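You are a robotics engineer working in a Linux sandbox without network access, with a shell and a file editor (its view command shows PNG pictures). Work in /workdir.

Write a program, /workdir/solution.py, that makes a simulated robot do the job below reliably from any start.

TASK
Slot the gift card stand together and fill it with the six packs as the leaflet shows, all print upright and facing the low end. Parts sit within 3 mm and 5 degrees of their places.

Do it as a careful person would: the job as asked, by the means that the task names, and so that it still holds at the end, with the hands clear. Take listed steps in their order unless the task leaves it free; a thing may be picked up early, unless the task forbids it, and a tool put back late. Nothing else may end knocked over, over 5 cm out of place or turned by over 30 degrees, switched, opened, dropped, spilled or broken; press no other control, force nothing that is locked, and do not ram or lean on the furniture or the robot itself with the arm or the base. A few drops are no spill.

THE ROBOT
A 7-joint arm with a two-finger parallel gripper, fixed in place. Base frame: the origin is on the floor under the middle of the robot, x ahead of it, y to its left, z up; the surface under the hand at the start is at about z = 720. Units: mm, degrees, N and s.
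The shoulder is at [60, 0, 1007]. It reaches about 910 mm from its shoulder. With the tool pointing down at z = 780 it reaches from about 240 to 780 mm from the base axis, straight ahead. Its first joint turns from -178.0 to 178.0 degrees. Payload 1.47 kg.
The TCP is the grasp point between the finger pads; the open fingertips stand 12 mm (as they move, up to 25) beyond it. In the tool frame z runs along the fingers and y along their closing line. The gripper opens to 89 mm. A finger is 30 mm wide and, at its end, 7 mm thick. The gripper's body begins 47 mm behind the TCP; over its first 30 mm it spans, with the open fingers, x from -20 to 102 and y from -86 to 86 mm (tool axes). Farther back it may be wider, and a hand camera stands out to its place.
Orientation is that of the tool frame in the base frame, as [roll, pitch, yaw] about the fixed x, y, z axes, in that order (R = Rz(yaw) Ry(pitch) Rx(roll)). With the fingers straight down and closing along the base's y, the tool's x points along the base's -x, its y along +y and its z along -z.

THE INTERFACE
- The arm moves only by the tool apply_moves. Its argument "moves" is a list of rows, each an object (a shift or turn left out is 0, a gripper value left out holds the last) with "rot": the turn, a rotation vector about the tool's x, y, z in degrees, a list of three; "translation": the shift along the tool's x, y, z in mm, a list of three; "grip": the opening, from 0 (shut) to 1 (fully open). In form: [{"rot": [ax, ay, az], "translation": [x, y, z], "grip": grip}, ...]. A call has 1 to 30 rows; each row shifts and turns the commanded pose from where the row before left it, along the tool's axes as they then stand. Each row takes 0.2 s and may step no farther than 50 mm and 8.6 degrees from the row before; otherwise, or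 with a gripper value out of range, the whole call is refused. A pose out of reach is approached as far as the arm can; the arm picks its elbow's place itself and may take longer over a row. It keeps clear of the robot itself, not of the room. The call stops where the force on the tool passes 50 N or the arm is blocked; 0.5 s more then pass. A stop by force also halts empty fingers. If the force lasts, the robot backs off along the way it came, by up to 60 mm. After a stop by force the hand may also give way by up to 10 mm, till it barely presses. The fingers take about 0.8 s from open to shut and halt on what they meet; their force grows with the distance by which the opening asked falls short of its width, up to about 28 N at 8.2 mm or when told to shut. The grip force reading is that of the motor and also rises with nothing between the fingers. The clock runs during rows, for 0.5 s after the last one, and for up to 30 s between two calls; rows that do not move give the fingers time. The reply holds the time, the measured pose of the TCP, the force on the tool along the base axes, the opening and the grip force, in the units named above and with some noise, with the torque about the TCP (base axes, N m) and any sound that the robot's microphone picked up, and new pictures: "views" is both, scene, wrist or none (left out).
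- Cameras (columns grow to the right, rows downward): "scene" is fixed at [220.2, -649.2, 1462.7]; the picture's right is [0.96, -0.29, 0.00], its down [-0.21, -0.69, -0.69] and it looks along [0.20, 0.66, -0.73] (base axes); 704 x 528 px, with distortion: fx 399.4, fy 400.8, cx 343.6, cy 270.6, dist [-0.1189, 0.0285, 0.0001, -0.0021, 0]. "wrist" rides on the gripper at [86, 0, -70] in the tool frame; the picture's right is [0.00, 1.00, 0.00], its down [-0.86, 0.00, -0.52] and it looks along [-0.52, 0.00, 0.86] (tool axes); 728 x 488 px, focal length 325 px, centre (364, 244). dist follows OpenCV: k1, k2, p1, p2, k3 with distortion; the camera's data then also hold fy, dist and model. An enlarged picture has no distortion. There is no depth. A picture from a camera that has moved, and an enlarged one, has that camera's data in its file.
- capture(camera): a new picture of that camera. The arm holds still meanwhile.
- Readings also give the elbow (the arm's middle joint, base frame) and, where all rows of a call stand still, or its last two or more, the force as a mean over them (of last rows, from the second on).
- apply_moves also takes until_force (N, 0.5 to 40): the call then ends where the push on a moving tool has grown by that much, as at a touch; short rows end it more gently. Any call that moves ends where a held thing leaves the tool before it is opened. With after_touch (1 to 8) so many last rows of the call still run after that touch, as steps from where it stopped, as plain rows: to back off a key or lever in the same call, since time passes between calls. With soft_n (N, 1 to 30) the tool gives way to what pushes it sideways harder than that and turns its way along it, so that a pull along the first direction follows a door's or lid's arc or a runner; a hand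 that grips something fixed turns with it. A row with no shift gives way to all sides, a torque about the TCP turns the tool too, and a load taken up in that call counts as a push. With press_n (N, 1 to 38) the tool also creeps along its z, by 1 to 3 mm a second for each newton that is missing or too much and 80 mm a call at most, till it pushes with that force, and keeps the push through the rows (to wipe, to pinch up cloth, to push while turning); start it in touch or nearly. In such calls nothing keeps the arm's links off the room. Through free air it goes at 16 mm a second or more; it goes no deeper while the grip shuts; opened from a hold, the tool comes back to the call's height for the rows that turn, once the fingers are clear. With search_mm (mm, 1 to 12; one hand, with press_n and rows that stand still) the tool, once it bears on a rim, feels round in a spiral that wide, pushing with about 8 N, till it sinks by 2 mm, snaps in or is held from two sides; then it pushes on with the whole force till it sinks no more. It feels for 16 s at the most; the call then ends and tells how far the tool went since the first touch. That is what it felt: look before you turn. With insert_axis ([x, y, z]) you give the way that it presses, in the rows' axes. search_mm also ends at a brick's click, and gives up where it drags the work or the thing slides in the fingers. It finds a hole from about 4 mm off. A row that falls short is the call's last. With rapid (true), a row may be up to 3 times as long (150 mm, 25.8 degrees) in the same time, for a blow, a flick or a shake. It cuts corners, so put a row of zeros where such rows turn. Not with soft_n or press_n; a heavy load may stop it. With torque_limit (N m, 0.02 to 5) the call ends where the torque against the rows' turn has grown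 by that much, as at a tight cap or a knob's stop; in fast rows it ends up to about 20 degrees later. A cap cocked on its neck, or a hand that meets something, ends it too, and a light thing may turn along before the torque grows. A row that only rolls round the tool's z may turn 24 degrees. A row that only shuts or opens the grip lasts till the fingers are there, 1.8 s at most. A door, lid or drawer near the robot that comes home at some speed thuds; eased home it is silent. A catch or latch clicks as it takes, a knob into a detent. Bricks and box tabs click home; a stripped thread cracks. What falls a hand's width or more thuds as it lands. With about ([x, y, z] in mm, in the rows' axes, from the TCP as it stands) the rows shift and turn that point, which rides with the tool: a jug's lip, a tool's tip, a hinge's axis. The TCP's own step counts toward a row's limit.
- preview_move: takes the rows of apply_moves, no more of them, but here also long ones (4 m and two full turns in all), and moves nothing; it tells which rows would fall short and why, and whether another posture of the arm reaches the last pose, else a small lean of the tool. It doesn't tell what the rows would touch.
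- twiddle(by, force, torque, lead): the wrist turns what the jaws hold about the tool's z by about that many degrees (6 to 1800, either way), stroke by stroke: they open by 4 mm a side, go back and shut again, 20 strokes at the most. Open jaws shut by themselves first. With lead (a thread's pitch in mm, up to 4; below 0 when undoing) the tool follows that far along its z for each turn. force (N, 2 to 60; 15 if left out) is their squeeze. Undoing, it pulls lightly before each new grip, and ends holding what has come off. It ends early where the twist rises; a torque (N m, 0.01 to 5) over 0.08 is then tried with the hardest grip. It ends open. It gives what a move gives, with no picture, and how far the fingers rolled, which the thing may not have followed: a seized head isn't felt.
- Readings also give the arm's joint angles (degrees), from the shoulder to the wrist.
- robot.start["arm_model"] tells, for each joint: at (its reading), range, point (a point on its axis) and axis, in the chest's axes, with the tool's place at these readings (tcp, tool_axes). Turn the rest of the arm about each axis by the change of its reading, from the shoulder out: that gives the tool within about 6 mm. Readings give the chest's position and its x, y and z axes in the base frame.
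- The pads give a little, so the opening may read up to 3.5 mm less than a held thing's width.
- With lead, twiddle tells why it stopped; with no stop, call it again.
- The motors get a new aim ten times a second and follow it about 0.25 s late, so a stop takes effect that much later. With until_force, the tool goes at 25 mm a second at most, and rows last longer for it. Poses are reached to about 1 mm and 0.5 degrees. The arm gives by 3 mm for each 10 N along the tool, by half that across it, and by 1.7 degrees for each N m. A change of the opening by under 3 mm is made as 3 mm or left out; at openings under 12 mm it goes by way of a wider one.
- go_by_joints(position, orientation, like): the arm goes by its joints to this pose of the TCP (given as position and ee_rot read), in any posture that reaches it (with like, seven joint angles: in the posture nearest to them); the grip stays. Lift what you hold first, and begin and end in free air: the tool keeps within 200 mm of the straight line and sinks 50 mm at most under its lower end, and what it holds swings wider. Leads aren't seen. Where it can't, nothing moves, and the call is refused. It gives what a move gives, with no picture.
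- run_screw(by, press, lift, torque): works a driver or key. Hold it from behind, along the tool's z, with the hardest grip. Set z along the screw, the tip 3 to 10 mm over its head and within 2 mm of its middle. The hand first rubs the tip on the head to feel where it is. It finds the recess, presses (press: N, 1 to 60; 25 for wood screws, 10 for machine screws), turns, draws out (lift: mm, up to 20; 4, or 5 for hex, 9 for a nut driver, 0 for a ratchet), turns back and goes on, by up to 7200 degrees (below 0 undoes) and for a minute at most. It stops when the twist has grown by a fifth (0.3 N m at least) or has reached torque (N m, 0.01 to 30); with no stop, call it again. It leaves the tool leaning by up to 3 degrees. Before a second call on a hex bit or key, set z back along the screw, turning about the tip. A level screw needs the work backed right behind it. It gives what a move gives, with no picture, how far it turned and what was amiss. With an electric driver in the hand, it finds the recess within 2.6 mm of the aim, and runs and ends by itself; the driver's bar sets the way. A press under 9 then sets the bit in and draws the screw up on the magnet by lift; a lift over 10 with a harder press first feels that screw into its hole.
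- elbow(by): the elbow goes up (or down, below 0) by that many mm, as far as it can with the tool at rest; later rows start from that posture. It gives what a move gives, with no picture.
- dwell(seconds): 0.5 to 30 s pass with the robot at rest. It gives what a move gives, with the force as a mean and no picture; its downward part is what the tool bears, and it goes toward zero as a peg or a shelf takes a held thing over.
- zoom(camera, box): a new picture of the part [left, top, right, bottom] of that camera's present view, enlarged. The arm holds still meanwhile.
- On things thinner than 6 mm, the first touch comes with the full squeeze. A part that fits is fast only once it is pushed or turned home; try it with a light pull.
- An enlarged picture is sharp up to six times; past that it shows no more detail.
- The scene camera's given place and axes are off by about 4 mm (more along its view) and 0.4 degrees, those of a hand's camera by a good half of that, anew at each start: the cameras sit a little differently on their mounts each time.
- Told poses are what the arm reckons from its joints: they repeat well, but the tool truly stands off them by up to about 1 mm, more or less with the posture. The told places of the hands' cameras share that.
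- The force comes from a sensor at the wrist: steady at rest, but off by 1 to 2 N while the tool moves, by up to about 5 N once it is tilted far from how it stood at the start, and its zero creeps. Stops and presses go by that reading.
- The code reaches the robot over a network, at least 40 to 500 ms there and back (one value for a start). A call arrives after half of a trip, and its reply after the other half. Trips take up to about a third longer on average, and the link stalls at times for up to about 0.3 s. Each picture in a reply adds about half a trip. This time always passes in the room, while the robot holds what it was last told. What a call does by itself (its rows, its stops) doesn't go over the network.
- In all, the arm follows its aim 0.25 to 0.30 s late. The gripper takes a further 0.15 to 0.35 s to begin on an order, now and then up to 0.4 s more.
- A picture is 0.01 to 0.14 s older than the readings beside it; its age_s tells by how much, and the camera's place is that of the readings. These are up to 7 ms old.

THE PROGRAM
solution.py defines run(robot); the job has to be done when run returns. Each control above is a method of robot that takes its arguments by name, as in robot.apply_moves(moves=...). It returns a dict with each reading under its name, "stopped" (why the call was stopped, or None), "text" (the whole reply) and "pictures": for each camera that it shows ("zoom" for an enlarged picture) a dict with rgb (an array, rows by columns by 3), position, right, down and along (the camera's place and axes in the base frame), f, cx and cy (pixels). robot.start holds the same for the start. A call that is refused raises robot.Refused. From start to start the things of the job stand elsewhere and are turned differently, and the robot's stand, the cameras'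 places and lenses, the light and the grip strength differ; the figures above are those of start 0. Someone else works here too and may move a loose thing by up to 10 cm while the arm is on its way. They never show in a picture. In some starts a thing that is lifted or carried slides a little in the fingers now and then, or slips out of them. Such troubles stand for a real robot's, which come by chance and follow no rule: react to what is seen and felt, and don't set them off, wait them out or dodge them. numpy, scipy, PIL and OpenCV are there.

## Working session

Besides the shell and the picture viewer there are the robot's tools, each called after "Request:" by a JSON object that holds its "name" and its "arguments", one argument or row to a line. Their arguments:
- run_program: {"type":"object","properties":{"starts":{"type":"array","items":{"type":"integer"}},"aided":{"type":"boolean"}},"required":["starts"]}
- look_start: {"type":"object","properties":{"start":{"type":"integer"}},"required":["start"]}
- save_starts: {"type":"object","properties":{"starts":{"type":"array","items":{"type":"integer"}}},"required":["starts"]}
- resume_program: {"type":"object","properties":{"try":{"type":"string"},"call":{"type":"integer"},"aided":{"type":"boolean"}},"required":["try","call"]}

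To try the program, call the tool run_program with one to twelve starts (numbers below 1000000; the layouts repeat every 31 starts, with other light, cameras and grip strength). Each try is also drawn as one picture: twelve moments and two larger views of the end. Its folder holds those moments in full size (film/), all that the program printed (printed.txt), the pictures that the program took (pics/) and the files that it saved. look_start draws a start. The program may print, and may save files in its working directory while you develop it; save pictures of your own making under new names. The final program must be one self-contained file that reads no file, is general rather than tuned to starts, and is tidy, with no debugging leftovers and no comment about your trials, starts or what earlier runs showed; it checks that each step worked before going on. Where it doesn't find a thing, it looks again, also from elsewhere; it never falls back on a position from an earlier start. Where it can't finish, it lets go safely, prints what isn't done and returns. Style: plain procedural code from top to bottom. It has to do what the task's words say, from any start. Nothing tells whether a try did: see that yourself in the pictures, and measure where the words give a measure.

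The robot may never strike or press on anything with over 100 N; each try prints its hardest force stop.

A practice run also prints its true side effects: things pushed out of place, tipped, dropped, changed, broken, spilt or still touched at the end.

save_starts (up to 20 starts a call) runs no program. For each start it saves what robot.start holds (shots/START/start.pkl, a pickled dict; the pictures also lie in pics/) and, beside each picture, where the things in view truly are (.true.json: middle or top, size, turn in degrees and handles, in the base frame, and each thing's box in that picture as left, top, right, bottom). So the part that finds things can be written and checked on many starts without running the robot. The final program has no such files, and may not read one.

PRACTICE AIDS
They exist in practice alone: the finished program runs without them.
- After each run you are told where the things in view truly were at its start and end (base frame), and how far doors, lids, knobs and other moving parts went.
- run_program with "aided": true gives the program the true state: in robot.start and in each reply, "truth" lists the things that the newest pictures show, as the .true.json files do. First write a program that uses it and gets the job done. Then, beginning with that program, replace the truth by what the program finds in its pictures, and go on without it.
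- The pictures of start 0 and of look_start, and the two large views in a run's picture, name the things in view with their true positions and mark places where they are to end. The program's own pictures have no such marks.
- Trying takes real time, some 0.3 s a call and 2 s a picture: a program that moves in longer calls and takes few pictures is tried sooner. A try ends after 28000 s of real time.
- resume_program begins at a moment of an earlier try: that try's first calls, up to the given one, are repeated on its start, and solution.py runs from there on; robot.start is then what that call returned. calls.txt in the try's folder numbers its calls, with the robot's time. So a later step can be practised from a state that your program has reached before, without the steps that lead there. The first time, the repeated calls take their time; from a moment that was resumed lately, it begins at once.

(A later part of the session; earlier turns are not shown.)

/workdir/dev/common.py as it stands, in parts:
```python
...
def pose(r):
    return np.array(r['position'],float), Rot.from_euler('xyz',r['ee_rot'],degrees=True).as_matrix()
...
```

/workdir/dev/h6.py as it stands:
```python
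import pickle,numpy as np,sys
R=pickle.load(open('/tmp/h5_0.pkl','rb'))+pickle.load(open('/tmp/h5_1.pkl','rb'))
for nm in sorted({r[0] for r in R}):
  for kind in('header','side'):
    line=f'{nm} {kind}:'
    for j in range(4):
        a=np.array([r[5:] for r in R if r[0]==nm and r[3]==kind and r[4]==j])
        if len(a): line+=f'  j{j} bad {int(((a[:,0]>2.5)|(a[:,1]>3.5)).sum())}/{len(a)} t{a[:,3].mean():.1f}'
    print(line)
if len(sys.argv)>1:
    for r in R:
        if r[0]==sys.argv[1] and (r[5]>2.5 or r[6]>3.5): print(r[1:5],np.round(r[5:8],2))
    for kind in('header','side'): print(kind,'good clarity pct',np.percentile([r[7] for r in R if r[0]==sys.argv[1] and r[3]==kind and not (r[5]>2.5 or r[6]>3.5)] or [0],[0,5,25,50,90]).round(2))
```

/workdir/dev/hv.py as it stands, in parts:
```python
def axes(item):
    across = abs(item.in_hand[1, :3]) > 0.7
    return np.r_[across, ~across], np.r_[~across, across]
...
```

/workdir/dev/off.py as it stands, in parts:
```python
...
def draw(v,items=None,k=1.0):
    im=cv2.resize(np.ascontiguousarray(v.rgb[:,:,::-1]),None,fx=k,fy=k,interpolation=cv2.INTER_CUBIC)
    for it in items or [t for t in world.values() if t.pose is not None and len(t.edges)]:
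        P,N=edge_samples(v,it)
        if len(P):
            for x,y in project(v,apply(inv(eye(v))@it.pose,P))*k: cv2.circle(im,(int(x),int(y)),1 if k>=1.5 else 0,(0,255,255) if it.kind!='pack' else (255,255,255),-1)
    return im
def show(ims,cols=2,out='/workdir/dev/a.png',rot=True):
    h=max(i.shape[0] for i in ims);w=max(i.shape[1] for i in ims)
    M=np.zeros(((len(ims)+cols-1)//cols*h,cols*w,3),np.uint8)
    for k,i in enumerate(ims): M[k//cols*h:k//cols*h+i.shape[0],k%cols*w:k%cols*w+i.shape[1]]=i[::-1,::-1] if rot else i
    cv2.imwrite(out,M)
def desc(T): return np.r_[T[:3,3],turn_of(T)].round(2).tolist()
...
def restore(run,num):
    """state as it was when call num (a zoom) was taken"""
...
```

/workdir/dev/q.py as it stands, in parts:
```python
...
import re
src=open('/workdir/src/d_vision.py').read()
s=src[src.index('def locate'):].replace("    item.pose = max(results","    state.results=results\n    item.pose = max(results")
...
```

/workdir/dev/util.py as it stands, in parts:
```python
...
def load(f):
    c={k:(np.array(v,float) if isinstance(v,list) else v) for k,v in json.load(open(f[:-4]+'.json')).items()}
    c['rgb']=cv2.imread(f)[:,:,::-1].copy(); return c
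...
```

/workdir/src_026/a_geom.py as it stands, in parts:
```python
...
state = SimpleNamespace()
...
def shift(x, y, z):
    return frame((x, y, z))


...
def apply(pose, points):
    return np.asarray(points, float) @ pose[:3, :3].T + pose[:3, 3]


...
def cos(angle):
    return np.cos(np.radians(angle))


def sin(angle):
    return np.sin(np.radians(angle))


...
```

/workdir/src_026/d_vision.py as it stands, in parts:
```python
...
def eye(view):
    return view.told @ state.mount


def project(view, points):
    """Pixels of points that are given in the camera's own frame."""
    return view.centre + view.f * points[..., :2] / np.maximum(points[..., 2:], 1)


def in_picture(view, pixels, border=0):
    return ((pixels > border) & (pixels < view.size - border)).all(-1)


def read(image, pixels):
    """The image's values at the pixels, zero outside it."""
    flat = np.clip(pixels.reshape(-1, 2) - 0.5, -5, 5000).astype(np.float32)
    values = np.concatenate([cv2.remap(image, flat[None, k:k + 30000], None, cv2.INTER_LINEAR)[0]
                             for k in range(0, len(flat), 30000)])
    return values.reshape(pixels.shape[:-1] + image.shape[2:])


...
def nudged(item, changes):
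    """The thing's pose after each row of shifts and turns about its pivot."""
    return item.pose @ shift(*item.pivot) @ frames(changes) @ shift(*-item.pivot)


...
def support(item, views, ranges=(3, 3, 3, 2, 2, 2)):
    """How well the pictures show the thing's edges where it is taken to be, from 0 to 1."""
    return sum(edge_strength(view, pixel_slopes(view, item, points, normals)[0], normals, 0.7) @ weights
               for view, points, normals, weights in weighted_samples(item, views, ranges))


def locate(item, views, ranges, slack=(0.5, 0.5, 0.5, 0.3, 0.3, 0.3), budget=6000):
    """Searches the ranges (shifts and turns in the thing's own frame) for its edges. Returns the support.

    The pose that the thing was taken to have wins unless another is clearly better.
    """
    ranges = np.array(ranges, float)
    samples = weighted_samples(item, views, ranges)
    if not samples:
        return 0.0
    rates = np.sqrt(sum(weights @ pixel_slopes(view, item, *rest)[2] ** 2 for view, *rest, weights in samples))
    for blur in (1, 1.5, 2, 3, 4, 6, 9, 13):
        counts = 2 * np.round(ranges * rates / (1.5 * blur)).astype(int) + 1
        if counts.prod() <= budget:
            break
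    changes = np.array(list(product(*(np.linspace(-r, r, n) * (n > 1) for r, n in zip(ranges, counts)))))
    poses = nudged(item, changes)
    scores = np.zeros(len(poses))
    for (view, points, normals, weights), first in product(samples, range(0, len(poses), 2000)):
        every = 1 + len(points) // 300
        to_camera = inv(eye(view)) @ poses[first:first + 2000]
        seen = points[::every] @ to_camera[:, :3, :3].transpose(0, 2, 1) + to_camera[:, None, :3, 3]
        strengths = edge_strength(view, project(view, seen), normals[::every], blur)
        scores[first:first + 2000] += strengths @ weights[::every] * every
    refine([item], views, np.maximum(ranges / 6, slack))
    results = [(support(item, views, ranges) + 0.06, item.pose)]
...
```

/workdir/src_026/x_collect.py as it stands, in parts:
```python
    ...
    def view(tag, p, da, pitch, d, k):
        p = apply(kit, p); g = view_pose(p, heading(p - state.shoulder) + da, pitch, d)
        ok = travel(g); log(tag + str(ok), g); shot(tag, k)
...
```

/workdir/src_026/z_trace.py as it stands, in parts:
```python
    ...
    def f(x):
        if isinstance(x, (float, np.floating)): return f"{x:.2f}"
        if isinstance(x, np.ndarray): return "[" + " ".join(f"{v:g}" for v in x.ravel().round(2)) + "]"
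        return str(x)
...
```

View /workdir/dev/a.png

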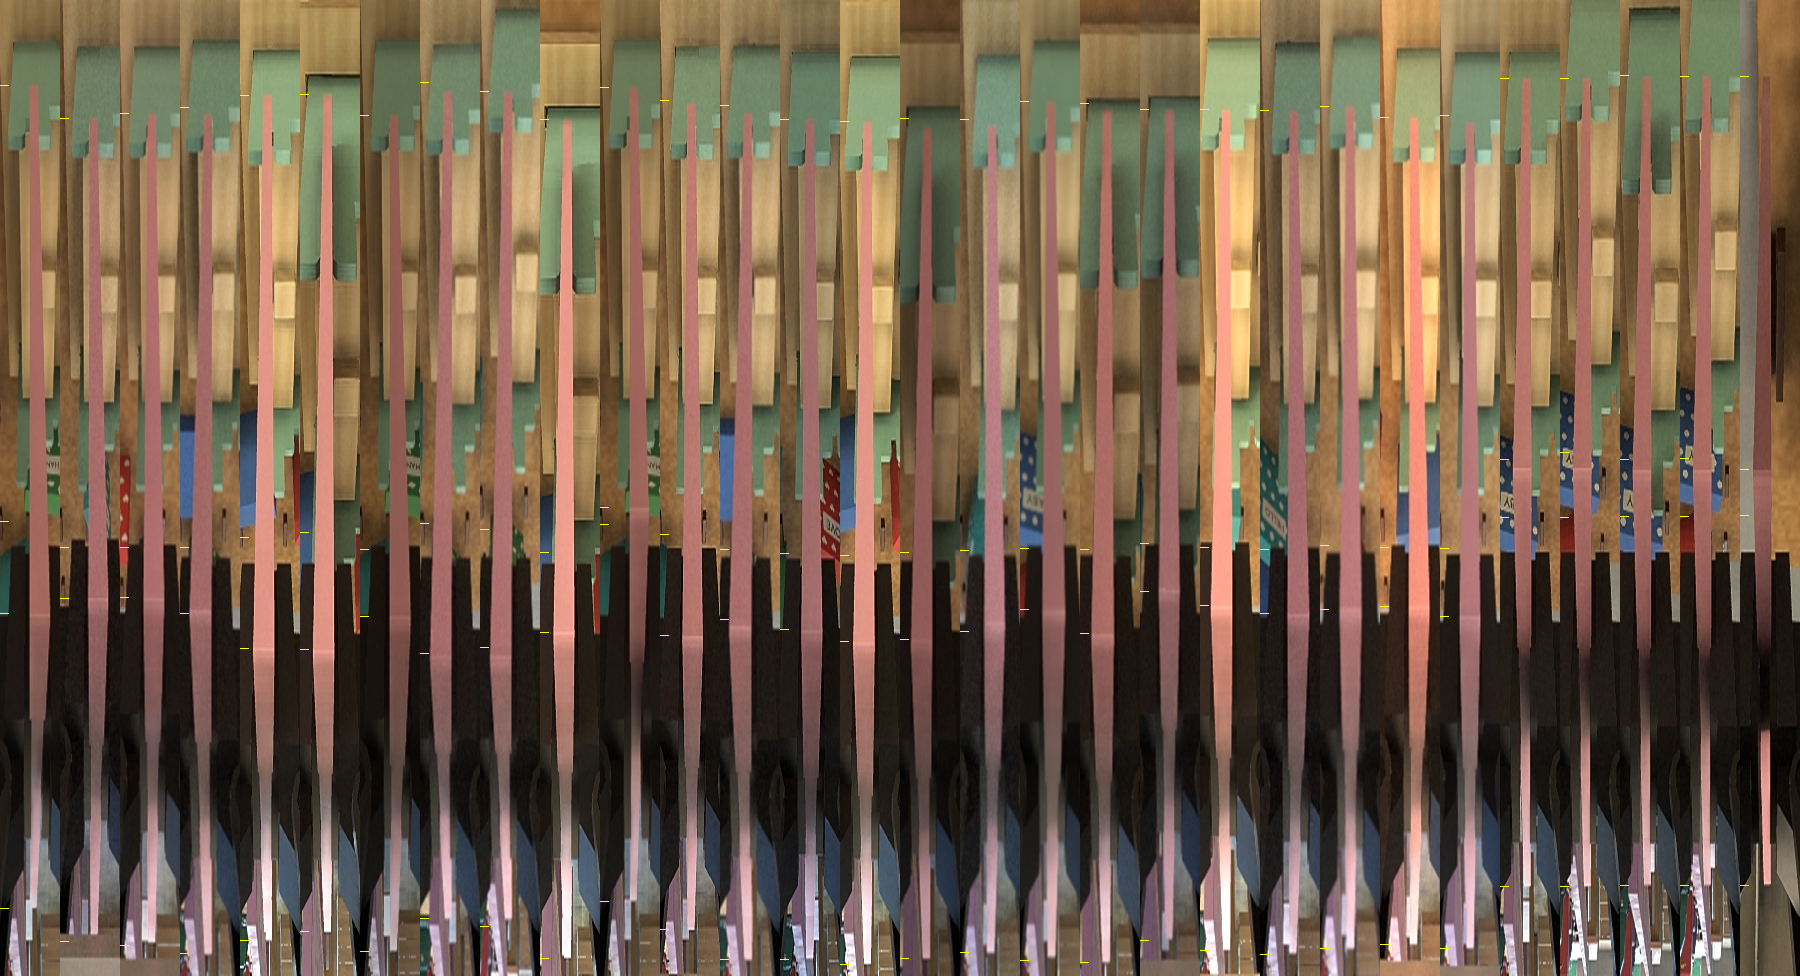

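```bash
cd /workdir; python3 - <<'EOF'
s=open('src/d_vision.py').read()
s=s.replace('''def locate(item, views, ranges, slack=(0.5, 0.5, 0.5, 0.3, 0.3, 0.3), budget=6000):
    """Searches the ranges (shifts and turns in the thing's own frame) for its edges. Returns the support.

    The pose that the thing was taken to have wins unless another is clearly better.
    """''','''def locate(item, views, ranges, slack=(0.5, 0.5, 0.5, 0.3, 0.3, 0.3), budget=6000, skew=0.0):
    """Searches the ranges (shifts and turns in the thing's own frame) for its edges. Returns the support.

    The pose that the thing was taken to have wins unless another is clearly better. With skew, x goes along with z.
    """''')
s=s.replace('''    poses = nudged(item, changes)
    scores = np.zeros(len(poses))''','''    changes[:, 0] += skew * changes[:, 2]
    poses = nudged(item, changes)
    scores = np.zeros(len(poses))''')
open('src/d_vision.py','w').write(s)
EOF
cd dev; cat >> hv.py <<'EOF'
def foot_sight(item, view):
    lens = apply(inv(item.pose), eye(view)[:3, 3])
    line = np.array([(90 * np.sign(lens[0]), 0, z) for z in np.arange(70, -200, -0.5)])
    pixels = project(view, apply(inv(eye(view)) @ item.pose, line))
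    below = pixels[:, ::-1] * 0 + (0, 1.5)
    steps = norm(read(view.light, pixels + below) - read(view.light, pixels - below), axis=1) * in_picture(view, pixels, 3)
    first = np.argmax(steps > 0.15)
    if steps[first] <= 0.15:
        return None
    near = abs(pixels[:, 1] - pixels[first, 1]) < 4
    return line[np.argmax(steps * near)] - lens
def fitE(item,views,R=(0,0,30,0,15,0)):
    sideways,sliding=axes(item)
    locate(item, views, sideways * (2, 2, 2, 1, 1, 1), np.zeros(6))
    ray=foot_sight(item,views[1])
    if ray is None: print('no foot'); return 0
    lens = apply(inv(item.pose), eye(views[1])[:3, 3]); corner=np.array([90*np.sign(lens[0]),0,0]); skew=ray[0]/ray[2]
    item.pose=item.pose@shift(lens[0]-lens[2]*skew-corner[0],0,0)
    pivot,item.pivot=item.pivot,corner
    locate(item, views, R, (0.3,.35,0,.35,0,.35), 20000, skew)
    item.pivot=pivot
    return locate(item, views, sideways * (1,1,1,.5,.5,.5), sliding*0.3)*0+support(item,views,sliding*8)
def fitF(item,views):
    fitE(item,views); return fitE(item,views)
EOF
export OMP_NUM_THREADS=1; time (python3 h5.py 0 E,F 1 header & python3 h5.py 1 E,F 1 header; wait); python3 h6.py F
```

```text
E header:  j0 bad 2/30 t1.5  j1 bad 8/30 t1.3  j2 bad 2/30 t1.3  j3 bad 10/30 t1.2
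E side:
F header:  j0 bad 1/30 t2.5  j1 bad 7/30 t2.5  j2 bad 2/30 t2.5  j3 bad 7/30 t2.4
F side:
('022_start1', 109, 'header', 1) [0.78 8.69 0.62]
('022_start4', 97, 'header', 1) [ 2.23 17.04  0.7 ]
('022_start4', 97, 'header', 3) [ 8.79 26.78  0.7 ]
('024_start1', 108, 'header', 3) [ 9.48 27.49  0.41]
('025_start19', 110, 'header', 3) [10.83 19.27  0.49]
('026_start51', 115, 'header', 3) [ 7.17 27.77  0.68]
('022_start4', 116, 'header', 1) [0.98 9.16 0.6 ]
('022_start4', 116, 'header', 2) [0.66 5.88 0.57]
('023_start4', 113, 'header', 1) [ 3.65 12.82  0.7 ]
('024_start23', 127, 'header', 1) [ 2.15 21.34  0.65]
('024_start29', 120, 'header', 1) [ 4.21 14.53  0.6 ]
('024_start29', 120, 'header', 3) [ 7.95 25.73  0.6 ]
('026_start49', 134, 'header', 3) [ 2.15 16.35  0.7 ]
('026_start52', 191, 'header', 0) [ 3.66 12.69  0.62]
('026_start52', 191, 'header', 1) [ 4.55 15.34  0.65]
('026_start52', 191, 'header', 2) [ 4.72 15.84  0.64]
('026_start52', 191, 'header', 3) [ 4.55 15.34  0.65]
header good clarity pct [0.65 0.69 0.72 0.76 0.8 ]
side good clarity pct [0. 0. 0. 0. 0.]
real	3m48.257s
user	7m30.807s
sys	0m1.544s
```

```bash
cd /workdir/dev; cat > h8.py <<'EOF'
from off import *
refs=sorted(pickle.load(open('/tmp/holdref0.pkl','rb'))+pickle.load(open('/tmp/holdref1.pkl','rb')),key=lambda r:r[:2])
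cols=[]
for run,n,kind,ref in refs:
    if kind!='header': continue
    vs=[restore(run,m) for m in (n+2,n+1,n)][::-1]; v=vs[0]; it=state.held
    it.pose=ref
    lens=apply(inv(ref),eye(v)[:3,3]); th=np.arange(2,80,0.08)
    d=np.minimum(240,np.maximum((lens[0]-90)/cos(th),(lens[2]-152)/sin(th)))
    P=np.c_[lens[0]-d*cos(th),0*d,lens[2]-d*sin(th)]
    prof=np.zeros((len(th),3))
    for v in vs[1:]:
        for y in (-1,-0.5,0,0.5,1):
            px=project(v,apply(inv(eye(v))@ref,P+(0,y,0))); prof=prof+0; 
            ok=in_picture(v,px,0.6); val=read(v.light,px); prof[ok]+=val[ok]/5
    g=np.zeros(len(th)); g[2:-2]=norm(prof[4:]-prof[:-4],axis=1)
    im=np.full((len(th),60,3),255,np.uint8)
    im[:,:10]=np.clip(np.exp(prof)-8,0,255)[:,None,::-1]
    for k in range(len(th)): im[k,10:10+int(min(49,np.sqrt(g[k])*80))]=0
    for c in [(90,0,0),(90,0,152),(-90,0,152)]:
        a=np.degrees(np.arctan2(lens[2]-c[2],lens[0]-c[0])); k=int((a-2)/0.08); im[k:k+1,50:]=(0,0,255)
    cols.append(im)
cv2.imwrite('a.png',np.hstack(cols))
EOF
python3 h8.py
```

```text
(no output)
```

View /workdir/dev/a.png

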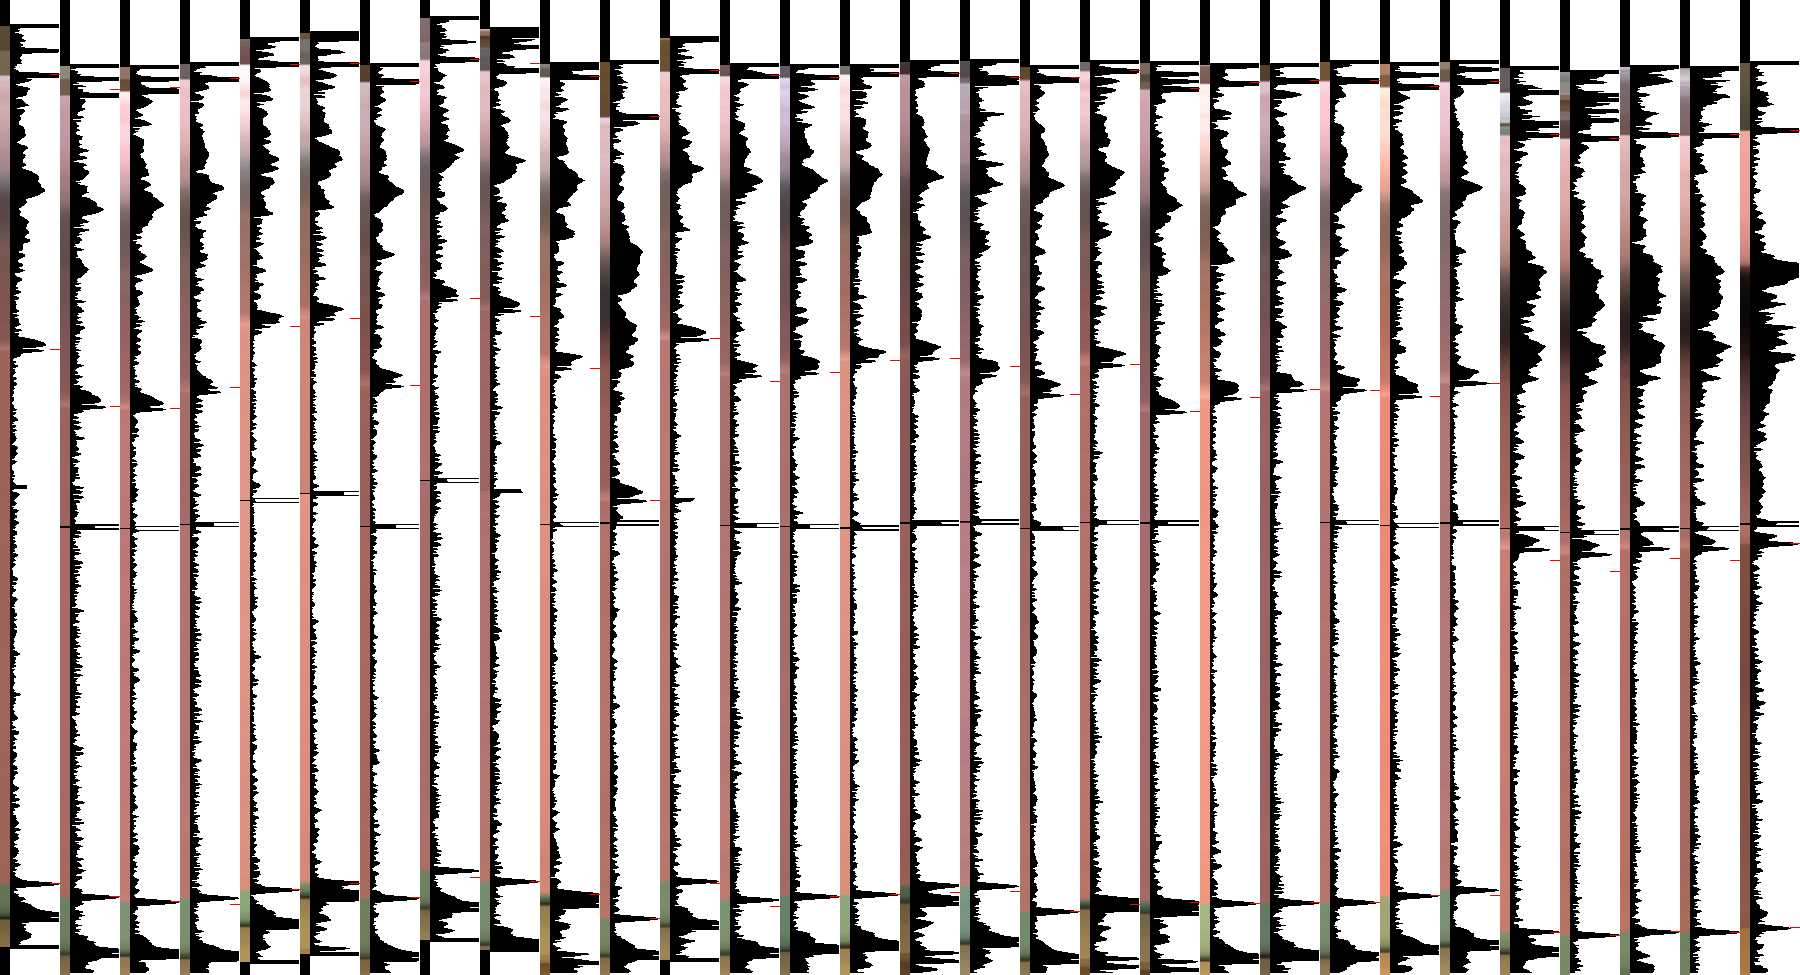

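```bash
cd /workdir; cp src_026/d_vision.py src/d_vision.py; cd dev; cat >> hv.py <<'EOF'
def sight_corners(item, view):
    """Follows a held header, seen edge on, by the sight lines to the three corners of its rim."""
    lens = apply(inv(item.pose), eye(view)[:3, 3])
    side = np.sign(lens[0])
    corners = np.array([(-90 * side, 0, 152), (90 * side, 0, 152), (90 * side, 0, 0)])

    def slopes(change):
        moved = lens - apply(inv(item.pose) @ nudged(item, np.array([[change[0], 0, change[1], 0, change[2], 0]]))[0], corners)
        return np.degrees(np.arctan2(moved[:, 2], side * moved[:, 0]))

    far, near, foot = slopes((0, 0, 0))
    angles = np.arange(0.1, 88, 0.1)
    depths = np.maximum((abs(lens[0]) - 90) / cos(angles), (lens[2] - 152) / sin(angles)).clip(0, 240)
    rim = lens * (1, 0, 1) - depths[:, None] * np.c_[side * cos(angles), 0 * angles, sin(angles)]
    pixels = project(view, apply(inv(eye(view)) @ item.pose, rim))
    colour = sum(read(view.image, pixels + (column, 0)) for column in (-1, 0, 1))
    colour /= np.median(colour[abs(angles - foot + 10) < 3].mean(1))
    steps = norm(np.roll(colour, 2, 0) - np.roll(colour, -2, 0), axis=1) * in_picture(view, pixels, 4)
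    ridges = (2 * colour - np.roll(colour, 7, 0) - np.roll(colour, -7, 0)).mean(1)
    sights = np.full(3, np.nan)
    sights[1] = angles[np.argmax(ridges * (angles > max(far + 12, near - 12)) * (angles < min(foot - 8, near + 28)))]
    for k, way in ((0, np.flatnonzero(angles < far + 10)[::-1]), (2, np.flatnonzero(angles > foot - 8))):
        if steps[way].max() > 0.2:
            way = way[np.argmax(steps[way] > 0.2):][:8]
            sights[k] = angles[way] @ steps[way] ** 4 / (steps[way] ** 4).sum()
    change = least_squares(lambda c: np.r_[np.nan_to_num(slopes(c) - sights), 0.003 * c], np.zeros(3)).x
    item.pose = nudged(item, np.array([[change[0], 0, change[1], 0, change[2], 0]]))[0]
    return sights
def fitG(item,views):
    sideways,sliding=axes(item)
    locate(item, views, sideways * (2, 2, 2, 1, 1, 1), np.zeros(6))
    s=sight_corners(item,views[0])
    if np.isnan(s).any(): print(s)
    locate(item, views, sideways * (2, 2, 2, 1, 1, 1), np.zeros(6))
    return support(item,views,sliding*8)
EOF
export OMP_NUM_THREADS=1; time (python3 h5.py 0 G 1 header & python3 h5.py 1 G 1 header; wait); python3 h6.py G
```

```text
[        nan 24.1        69.23786363]
[        nan 28.7        70.99543955]
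G header:  j0 bad 6/30 t0.8  j1 bad 4/30 t0.6  j2 bad 5/30 t0.7  j3 bad 15/30 t0.6
G side:
('022_start2', 94, 'header', 1) [ 1.39 13.05  0.5 ]
('022_start4', 97, 'header', 3) [ 2.72 20.32  0.63]
('023_start1', 108, 'header', 3) [ 1.25 11.83  0.36]
('023_start24', 162, 'header', 0) [ 3.08 35.7   0.48]
('023_start24', 162, 'header', 1) [ 1.8  20.72  0.54]
('023_start24', 162, 'header', 3) [ 1.79 20.66  0.54]
('024_start1', 108, 'header', 3) [22.23 21.87  0.43]
('024_start24', 148, 'header', 0) [ 5.94 39.55  0.23]
('024_start24', 148, 'header', 2) [ 5.93 39.52  0.24]
('024_start24', 148, 'header', 3) [ 5.08 30.69  0.22]
('025_start19', 110, 'header', 3) [14.1   6.48  0.41]
('025_start22', 146, 'header', 0) [ 5.3  37.97  0.31]
('022_start11', 91, 'header', 3) [ 6.89 18.72  0.4 ]
('022_start24', 124, 'header', 0) [ 6.52 42.64  0.26]
('022_start24', 124, 'header', 2) [ 6.43 42.09  0.29]
('022_start24', 124, 'header', 3) [ 5.14 29.46  0.22]
('022_start4', 116, 'header', 2) [ 1.33 14.47  0.54]
('022_start4', 116, 'header', 3) [ 0.93 11.59  0.44]
('023_start24', 158, 'header', 0) [ 5.4  34.    0.26]
('023_start24', 158, 'header', 1) [ 4.07 18.88  0.26]
('023_start24', 158, 'header', 2) [ 5.44 33.77  0.26]
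('023_start4', 113, 'header', 3) [ 6.21 17.67  0.57]
('024_start23', 127, 'header', 3) [ 2.02 11.03  0.53]
('024_start29', 120, 'header', 0) [ 1.26 11.58  0.51]
('025_start15', 127, 'header', 3) [ 0.41 18.44  0.45]
('026_start36', 113, 'header', 3) [ 3.77 34.5   0.43]
('026_start52', 151, 'header', 3) [0.93 4.44 0.69]
('026_start52', 191, 'header', 1) [ 7.76 24.33  0.51]
('026_start52', 191, 'header', 2) [ 7.32 59.54  0.19]
('026_start52', 191, 'header', 3) [ 7.77 24.41  0.51]
header good clarity pct [0.63 0.66 0.69 0.71 0.74]
side good clarity pct [0. 0. 0. 0. 0.]
real	0m42.866s
user	1m23.760s
sys	0m0.339s
```

```bash
cd /workdir/dev; cat >> hv.py <<'EOF'
from scipy.signal import find_peaks
def sighted_poses(item, view):
    """Poses of a held header, seen edge on, that put the three corners of its rim where the picture has breaks."""
    lens = apply(inv(item.pose), eye(view)[:3, 3])
    side = np.sign(lens[0])
    angles = np.arange(0.1, 88, 0.1)
    depths = np.maximum((abs(lens[0]) - 90) / cos(angles), (lens[2] - 152) / sin(angles)).clip(0, 240)
    rim = lens * (1, 0, 1) - depths[:, None] * np.c_[side * cos(angles), 0 * angles, sin(angles)]
    pixels = project(view, apply(inv(eye(view)) @ item.pose, rim))
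    colour = np.log(sum(read(view.image, pixels + (column, 0)) for column in (-1, 0, 1)) + 100)
    steps = norm(np.roll(colour, 2, 0) - np.roll(colour, -2, 0), axis=1) * in_picture(view, pixels, 4)
    ridges = (2 * colour - np.roll(colour, 7, 0) - np.roll(colour, -7, 0)).mean(1) * (abs(angles - 40) < 20)
    breaks = angles[find_peaks(steps, 0.1, distance=8)[0]]
    peaks = find_peaks(ridges, distance=20)[0]

    def moved(change):
        return nudged(item, np.array([[change[0], 0, change[1], 0, change[2], 0]]))[0]

    def misfit(change, sights):
        rays = lens - apply(inv(item.pose) @ moved(change), [(-90 * side, 0, 152), (90 * side, 0, 152), (90 * side, 0, 0)])
        return np.degrees(np.arctan2(rays[:, 2], side * rays[:, 0])) - sights

    choices = breaks[breaks < 20][-4:], angles[peaks[np.argsort(-ridges[peaks])[:2]]], breaks[breaks > 62][:1]
    fits = [least_squares(misfit, np.zeros(3), args=[sights]).x for sights in product(*choices)]
    return [moved(change) for change in fits if (abs(change) < (20, 35, 25)).all()]
def fitH(item,views):
    sideways,sliding=axes(item)
    locate(item, views, sideways * (2, 2, 2, 1, 1, 1), np.zeros(6))
    fits=[]
    for item.pose in [item.pose]+sighted_poses(item,views[0]):
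        locate(item, views, sideways * (2, 2, 2, 1, 1, 1), sliding*0.2)
        fits.append((support(item,views,sliding*8),item.pose))
    clarity,item.pose=max(fits,key=lambda f:f[0])
    return clarity
EOF
export OMP_NUM_THREADS=1; time (python3 h5.py 0 H 1 header & python3 h5.py 1 H 1 header; wait); python3 h6.py H
```

```text
H header:  j0 bad 1/30 t2.0  j1 bad 2/30 t1.8  j2 bad 5/30 t1.7  j3 bad 14/30 t1.8
H side:
('022_start4', 97, 'header', 3) [ 6.7  26.78  0.6 ]
('023_start1', 108, 'header', 3) [ 6.74 23.34  0.36]
('023_start24', 162, 'header', 1) [ 1.31 11.22  0.67]
('023_start24', 162, 'header', 2) [ 1.41 10.76  0.71]
('023_start24', 162, 'header', 3) [ 1.41 10.96  0.68]
('024_start1', 108, 'header', 3) [17.83  9.74  0.49]
('024_start24', 148, 'header', 3) [2.43 4.39 0.65]
('025_start19', 110, 'header', 3) [14.19  6.33  0.36]
('026_start31', 112, 'header', 3) [0.38 3.75 0.75]
('026_start52', 185, 'header', 2) [16.16 10.52  0.39]
('022_start11', 91, 'header', 3) [0.9  7.6  0.52]
('022_start4', 116, 'header', 2) [ 1.94 21.43  0.45]
('025_start15', 127, 'header', 1) [ 2.45 16.15  0.6 ]
('025_start15', 127, 'header', 3) [ 1.16 23.89  0.43]
('025_start30', 555, 'header', 0) [0.7  5.32 0.77]
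('025_start30', 555, 'header', 3) [0.69 4.88 0.77]
('026_start36', 113, 'header', 3) [ 1.97 17.11  0.46]
('026_start49', 134, 'header', 2) [0.51 4.29 0.74]
('026_start49', 134, 'header', 3) [0.53 4.25 0.74]
('026_start52', 151, 'header', 2) [0.56 4.39 0.66]
('026_start52', 151, 'header', 3) [ 4.77 16.69  0.56]
('026_start52', 191, 'header', 3) [ 5.42 17.91  0.56]
header good clarity pct [0.63 0.68 0.7  0.73 0.79]
side good clarity pct [0. 0. 0. 0. 0.]
real	1m51.935s
user	3m39.297s
sys	0m0.362s
```

```bash
cd /workdir/dev; python3 - <<'EOF'
s=open('hv.py').read()
s=s.replace("""    depths = np.maximum((abs(lens[0]) - 90) / cos(angles), (lens[2] - 152) / sin(angles)).clip(0, 240)
    rim = lens * (1, 0, 1) - depths[:, None] * np.c_[side * cos(angles), 0 * angles, sin(angles)]
    pixels = project(view, apply(inv(eye(view)) @ item.pose, rim))
    colour = np.log(""","""    depths = np.interp(angles, (12, 25, 50, 68), (240, 70, 80, 200))
    rim = lens * (1, 0, 1) - depths[:, None] * np.c_[side * cos(angles), 0 * angles, sin(angles)]
    pixels = project(view, apply(inv(eye(view)) @ item.pose, rim))
    colour = np.log(""")
s=s.replace("    fits = [least_squares(misfit","    if VERB: print(choices)\n    fits = [least_squares(misfit")
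s="VERB=0\n"+s
open('hv.py','w').write(s)
EOF
export OMP_NUM_THREADS=1; time (python3 h5.py 0 H 1 header & python3 h5.py 1 H 1 header; wait); python3 h6.py H
```

```text
H header:  j0 bad 2/30 t2.0  j1 bad 4/30 t2.0  j2 bad 5/30 t1.8  j3 bad 8/30 t1.8
H side:
('022_start4', 97, 'header', 1) [ 4.97 13.25  0.46]
('022_start4', 97, 'header', 3) [ 6.7  26.78  0.6 ]
('023_start24', 162, 'header', 2) [ 1.41 10.77  0.71]
('024_start1', 108, 'header', 3) [18.04  9.97  0.52]
('024_start4', 112, 'header', 3) [ 1.26 10.46  0.46]
('025_start19', 110, 'header', 3) [14.22  6.59  0.43]
('022_start4', 116, 'header', 1) [ 3.39 16.18  0.56]
('022_start4', 116, 'header', 2) [14.63 10.39  0.3 ]
('023_start24', 158, 'header', 2) [ 3.88 18.61  0.52]
('024_start23', 127, 'header', 3) [ 2.9  17.82  0.53]
('024_start29', 120, 'header', 1) [ 4.49 16.43  0.52]
('024_start29', 120, 'header', 3) [0.64 4.52 0.57]
('025_start30', 555, 'header', 0) [0.7  5.32 0.77]
('025_start30', 555, 'header', 3) [0.69 4.88 0.77]
('026_start49', 134, 'header', 2) [0.51 4.29 0.74]
('026_start52', 151, 'header', 0) [ 4.85 16.6   0.56]
('026_start52', 151, 'header', 1) [ 4.81 16.5   0.55]
('026_start52', 151, 'header', 2) [0.56 4.39 0.66]
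('026_start52', 151, 'header', 3) [0.6  4.37 0.73]
header good clarity pct [0.64 0.69 0.7  0.73 0.79]
side good clarity pct [0. 0. 0. 0. 0.]
real	1m55.879s
user	3m48.370s
sys	0m0.401s
```

```bash
cd /workdir/dev; cat > h9.py <<'EOF'
from off import *
refs={r[:2]:r for r in pickle.load(open('/tmp/holdref0.pkl','rb'))+pickle.load(open('/tmp/holdref1.pkl','rb'))}
exec(open('hv.py').read()); VERB=1
ims=[]
for run,n in (('026_start52',151),('025_start30',555),('023_start24',162),('022_start4',116),('024_start29',120)):
    ref=refs[run,n][3]
    vs=[restore(run,m) for m in (n+2,n+1,n)][::-1]; it=state.held; p0=it.pose.copy()
    sideways,sliding=axes(it); lens=apply(inv(ref),eye(vs[0])[:3,3]); r=lens-np.array([(-90,0,152),(90,0,152),(90,0,0)])
    print(run,n,'ref angles',np.degrees(np.arctan2(r[:,2],r[:,0])).round(1))
    locate(it, vs, sideways * (2, 2, 2, 1, 1, 1), np.zeros(6)); print(' side',desc(inv(p0)@it.pose),'ref',desc(inv(p0)@ref))
    ims.append(draw(vs[2],[it],2)[:,628:828])
    for it.pose in [it.pose]+sighted_poses(it,vs[0]):
        locate(it, vs, sideways * (2, 2, 2, 1, 1, 1), sliding*0.2); print('  ',round(float(support(it,vs,sliding*8)),2),desc(inv(ref)@it.pose))
show(ims,5)
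EOF
python3 h9.py
```

```text
026_start52 151 ref angles [12.8 46.9 76.6]
 side [0.0, -0.99, 0.0, -0.31, 0.0, 0.16] ref [4.97, -0.39, -16.03, 0.03, 0.39, -0.03]
(array([ 9. , 11.4, 12.4]), array([30.6, 22.5]), array([76.2]))
   0.36 [-4.76, -0.65, 15.82, -0.36, -0.44, 0.25]
   0.5 [5.14, -0.64, 18.09, -0.25, -2.5, 0.25]
   0.5 [7.16, -0.7, 21.55, -0.21, -4.93, 0.33]
   0.51 [4.62, -0.71, 10.58, -0.28, -4.79, 0.32]
   0.4 [7.24, -0.71, 14.93, -0.22, -7.66, 0.37]
   0.56 [4.4, -0.74, 7.53, -0.34, -5.79, 0.35]
   0.43 [7.23, -0.72, 12.17, -0.18, -8.8, 0.39]
025_start30 555 ref angles [ 9.1 35.  74.2]
 side [-0.0, 0.09, 0.0, -0.03, 0.0, -0.01] ref [0.09, 0.1, 0.4, -0.03, -0.05, -0.02]
(array([ 8. ,  9.2, 18.1]), array([34.9, 28.5]), array([74.3]))
   0.67 [-0.12, -0.0, -0.21, -0.0, 0.07, 0.0]
   0.77 [0.68, 0.02, 3.8, 0.0, 0.97, -0.02]
   0.61 [2.44, 0.01, 6.39, -0.0, -1.07, -0.01]
   0.75 [0.09, 0.0, 0.04, 0.0, -0.01, -0.0]
   0.62 [1.94, -0.04, 2.86, -0.02, -2.17, 0.01]
023_start24 162 ref angles [ 7.1 27.3 72.5]
 side [0.0, 0.01, 0.0, 0.05, -0.0, -0.04] ref [-0.04, 0.02, -0.53, 0.05, -0.02, -0.05]
(array([ 7.5, 11.4, 14.4, 15.7]), array([26.3, 47.2]), array([72.5]))
   0.69 [0.25, -0.01, 0.43, 0.0, -0.11, 0.01]
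   0.7 [0.16, 0.01, -0.73, -0.03, -0.71, -0.01]
   0.41 [-5.48, 0.06, -9.35, 0.03, 6.4, -0.04]
   0.55 [-1.29, -0.02, -12.86, -0.42, -4.86, -0.06]
   0.33 [-9.29, 0.06, -24.02, 0.02, 4.1, -0.01]
022_start4 116 ref angles [ 7.1 27.5 72.7]
 side [-0.0, 0.19, 0.0, 0.08, -0.0, 0.07] ref [0.01, 0.18, -0.17, 0.08, 0.19, 0.07]
(array([ 4.8,  6.9, 13.8, 15.5]), array([27. , 21.7]), array([72.5]))
   0.81 [0.14, 0.01, 0.27, 0.0, -0.27, -0.0]
   0.62 [0.94, 0.04, 6.58, -0.03, 1.95, -0.06]
   0.56 [2.35, 0.06, 8.7, -0.03, 0.36, -0.09]
   0.74 [0.17, -0.01, 0.17, -0.0, -0.09, 0.0]
   0.59 [1.94, -0.13, 2.62, -0.05, -1.92, 0.05]
   0.48 [-2.44, 0.2, -21.73, 0.22, -7.42, -0.07]
024_start29 120 ref angles [ 8.2 31.8 73.7]
 side [-0.0, 0.45, 0.0, 0.06, -0.0, 0.08] ref [0.62, 0.46, 0.29, 0.06, 0.13, 0.08]
(array([ 8.1, 10.6, 14.6, 16.2]), array([31.5, 28.5]), array([73.6]))
   0.68 [-0.25, -0.01, -0.13, 0.0, -0.18, 0.0]
   0.72 [-0.03, -0.0, -0.02, 0.0, -0.01, -0.0]
   0.63 [0.8, -0.01, 1.26, -0.01, -0.99, 0.0]
   0.51 [-1.13, 0.55, -8.03, 0.18, -2.42, -0.3]
   0.41 [-0.03, 0.37, -6.42, 0.07, -3.56, -0.22]
   0.39 [-2.88, 2.51, -21.72, 0.63, -6.41, -1.4]
   0.35 [-1.19, 2.48, -19.39, 0.67, -7.93, -1.4]
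```

View /workdir/dev/a.png

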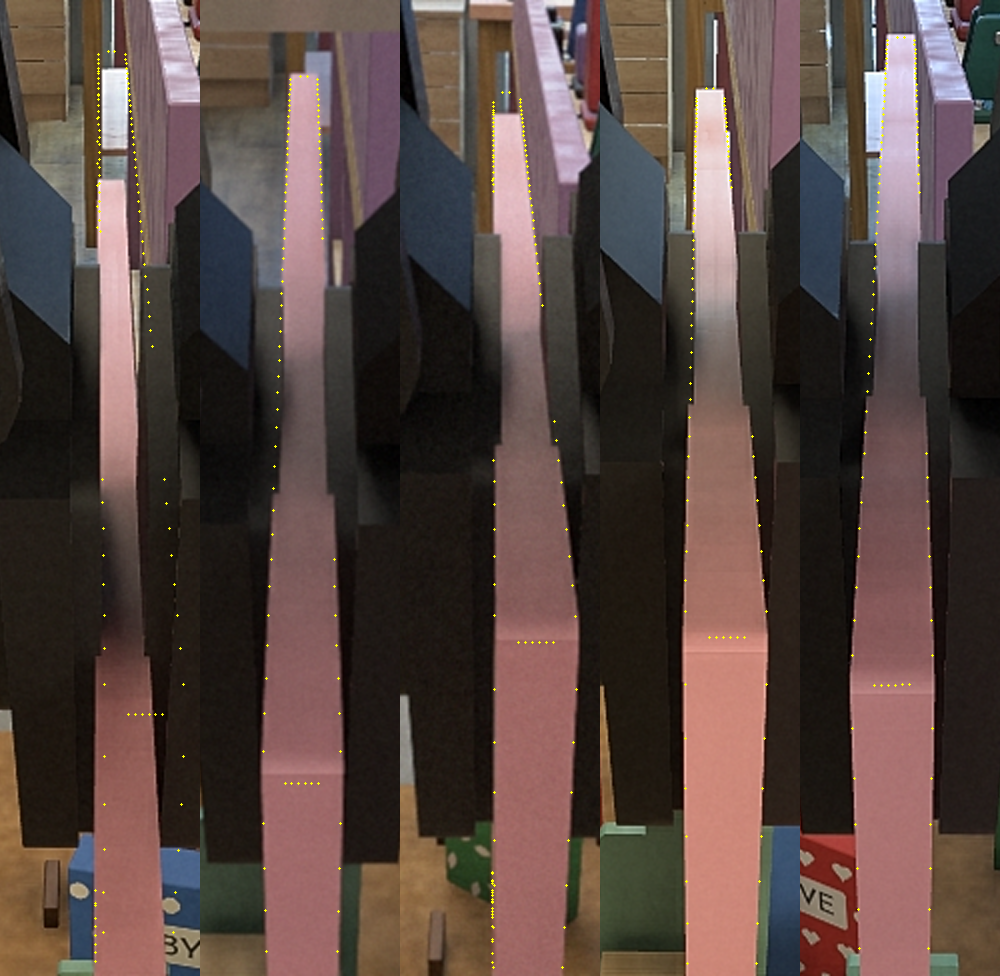

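```bash
cd /workdir/dev; cat >> hv.py <<'EOF'
def sighted_poses(item, view):
    """Poses of a held header, seen edge on, that put the three corners of its rim where the picture has breaks."""
    lens = apply(inv(item.pose), eye(view)[:3, 3])
    side = np.sign(lens[0])
    angles = np.arange(0.1, 88, 0.1)
    depths = np.interp(angles, (12, 25, 50, 68), (240, 70, 80, 200))
    rim = lens * (1, 0, 1) - depths[:, None] * np.c_[side * cos(angles), 0 * angles, sin(angles)]
    pixels = project(view, apply(inv(eye(view)) @ item.pose, rim))
    colour = np.log(sum(read(view.image, pixels + (column, 0)) for column in (-1, 0, 1)) + 100)
    steps = norm(np.roll(colour, 2, 0) - np.roll(colour, -2, 0), axis=1) * in_picture(view, pixels, 4)
    breaks = angles[find_peaks(steps, 0.08, distance=8, width=(0, 8))[0]]
    ridges = (2 * colour - np.roll(colour, 7, 0) - np.roll(colour, -7, 0)).mean(1) * (abs(angles - 40) < 20)
    peaks = find_peaks(ridges, distance=20)[0]

    def moved(change):
        return nudged(item, np.array([[change[0], 0, change[1], 0, change[2], 0]]))[0]

    def misfit(change, sights):
        rays = lens - apply(inv(item.pose) @ moved(change), [(-90 * side, 0, 152), (90 * side, 0, 152), (90 * side, 0, 0)])
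        return np.r_[np.nan_to_num(np.degrees(np.arctan2(rays[:, 2], side * rays[:, 0])) - sights), change[2] / 100]

    choices = [*breaks[breaks < 20][:-3:-1], np.nan], angles[peaks[np.argsort(-ridges[peaks])[:2]]], breaks[breaks > 62][:1]
    if VERB: print(choices)
    fits = [least_squares(misfit, np.zeros(3), args=[sights]).x for sights in product(*choices)]
    return [moved(change) for change in fits if (abs(change) < (20, 35, 25)).all()]
def fitI(item,views):
    sideways,sliding=axes(item)
    for _ in range(2):
        fits=[]
        for item.pose in sighted_poses(item,views[0])+[item.pose]:
            locate(item, views, sideways * (2, 2, 2, 1, 1, 1), sliding*0.2)
            fits.append((support(item,views,sliding*8)-0.01*len(fits),item.pose))
        clarity,item.pose=max(fits,key=lambda f:f[0])
    return clarity
EOF
export OMP_NUM_THREADS=1; time (python3 h5.py 0 I 1 header & python3 h5.py 1 I 1 header; wait); python3 h6.py I
```

```text
I header:  j0 bad 3/30 t3.8  j1 bad 3/30 t3.6  j2 bad 5/30 t3.4  j3 bad 4/30 t3.4
I side:
('022_start4', 97, 'header', 0) [ 1.2  10.19  0.65]
('022_start4', 97, 'header', 3) [ 6.44 26.68  0.57]
('023_start24', 162, 'header', 3) [0.25 4.5  0.64]
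('026_start52', 155, 'header', 1) [ 4.86 16.97  0.55]
('026_start52', 185, 'header', 1) [ 4.96 16.71  0.55]
('026_start52', 185, 'header', 2) [ 4.33 13.99  0.5 ]
('022_start24', 124, 'header', 2) [15.16 11.2   0.27]
('023_start24', 158, 'header', 2) [ 3.47 13.21  0.54]
('025_start30', 555, 'header', 0) [3.88 3.05 0.73]
('025_start30', 555, 'header', 1) [0.69 5.07 0.73]
('025_start30', 555, 'header', 2) [3.89 3.04 0.73]
('025_start30', 555, 'header', 3) [3.9  3.03 0.73]
('026_start36', 113, 'header', 3) [ 1.64 10.26  0.44]
('026_start52', 191, 'header', 0) [ 5.35 17.7   0.55]
('026_start52', 191, 'header', 2) [ 4.29 14.68  0.58]
header good clarity pct [0.62 0.66 0.7  0.73 0.78]
side good clarity pct [0. 0. 0. 0. 0.]
real	3m36.785s
user	7m6.329s
sys	0m0.360s
```

```bash
cd /workdir/dev; cat > h9.py <<'EOF'
from off import *
refs={r[:2]:r for r in pickle.load(open('/tmp/holdref0.pkl','rb'))+pickle.load(open('/tmp/holdref1.pkl','rb'))}
exec(open('hv.py').read()); VERB=1
ims=[]
for run,n in (('022_start4',97),('025_start30',555),('026_start52',191),('026_start52',155),('022_start24',124)):
    ref=refs[run,n][3]
    vs=[restore(run,m) for m in (n+2,n+1,n)][::-1]; it=state.held; p0=it.pose.copy()
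    sideways,sliding=axes(it); lens=apply(inv(ref),eye(vs[0])[:3,3]); r=lens-np.array([(-90,0,152),(90,0,152),(90,0,0)])
    print(run,n,'ref angles',np.degrees(np.arctan2(r[:,2],r[:,0])).round(1),'ref',desc(inv(p0)@ref))
    ims.append(draw(vs[0],[it],2)[:,628:828])
    for it.pose in sighted_poses(it,vs[0])+[it.pose]:
        locate(it, vs, sideways * (2, 2, 2, 1, 1, 1), sliding*0.2); print('  ',round(float(support(it,vs,sliding*8)),2),desc(inv(ref)@it.pose))
show(ims,5)
EOF
python3 h9.py
```

```text
022_start4 97 ref angles [ 7.1 28.1 73.1] ref [5.94, 0.84, -1.19, -0.12, -2.05, -0.06]
([np.float64(17.900000000000002), np.float64(16.500000000000004), nan], array([30.1, 22.4]), array([75.2]))
   0.42 [-2.51, 0.17, -23.42, 0.21, -7.78, -0.04]
   0.64 [1.18, -0.48, 6.97, 0.22, 2.06, 0.35]
   0.53 [3.83, 1.31, 15.76, 0.18, 2.04, -0.84]
   0.45 [-4.87, -0.07, 1.09, 0.01, 1.65, 0.07]
025_start30 555 ref angles [ 9.1 35.  74.2] ref [0.09, 0.1, 0.4, -0.03, -0.05, -0.02]
([np.float64(9.2), np.float64(8.0), nan], array([34.9, 28.5]), array([75.2]))
   0.75 [3.63, -0.02, 1.08, -0.01, -0.44, -0.0]
   0.62 [5.32, -0.05, 3.77, -0.03, -2.48, 0.01]
   0.72 [4.18, 0.07, 4.78, 0.02, 0.53, -0.05]
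   0.56 [5.68, -0.12, 7.36, 0.02, -1.34, 0.08]
   0.76 [3.93, -0.02, 3.17, -0.01, 0.11, -0.0]
   0.54 [6.25, 0.48, 12.14, -0.03, 0.12, -0.35]
   0.67 [-0.11, -0.0, -0.21, 0.0, 0.06, 0.0]
026_start52 191 ref angles [12.4 45.5 76.2] ref [-2.63, 0.62, -5.21, 0.17, 4.59, -0.17]
([np.float64(18.8), np.float64(10.5), nan], array([40.2, 26.7]), array([71.6]))
   0.5 [-1.42, -0.24, -9.78, -0.12, -2.27, 0.23]
   0.49 [3.36, 1.13, -2.1, 0.26, -7.94, -0.54]
   0.23 [-3.12, -0.21, -21.1, 0.16, -4.61, 0.3]
   0.52 [4.01, -0.17, 8.55, -0.09, -4.53, 0.09]
   0.54 [2.33, -0.18, 5.44, -0.14, -4.56, 0.11]
026_start52 155 ref angles [13.  47.7 76.8] ref [-4.48, -0.18, -6.46, 0.02, 5.23, 0.02]
([np.float64(19.700000000000003), np.float64(10.5), nan], array([25.9, 40.8]), array([71.6]))
   0.49 [4.23, -0.1, -0.62, -0.14, -8.93, 0.06]
   0.6 [-1.18, -0.03, -9.33, -0.04, -2.49, 0.09]
   0.49 [4.75, -0.1, 10.58, 0.02, -5.21, 0.03]
   0.46 [-2.92, -0.04, -22.07, -0.32, -5.18, 0.13]
   0.54 [3.95, -0.09, 6.75, -0.05, -5.29, 0.02]
022_start24 124 ref angles [ 8.3 33.  74.3] ref [0.08, 0.16, -0.68, -0.03, 0.12, -0.03]
([np.float64(17.8), np.float64(14.1), nan], array([33. , 20.4]), array([73.7]))
   0.35 [-4.94, 0.75, -20.73, 0.06, -5.29, -0.42]
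   0.64 [-2.29, 0.02, -1.85, -0.04, 0.01, -0.01]
   0.43 [2.55, -0.11, 14.96, -0.02, -0.07, -0.0]
   0.58 [0.3, -0.0, 0.43, 0.01, -0.24, 0.0]
```

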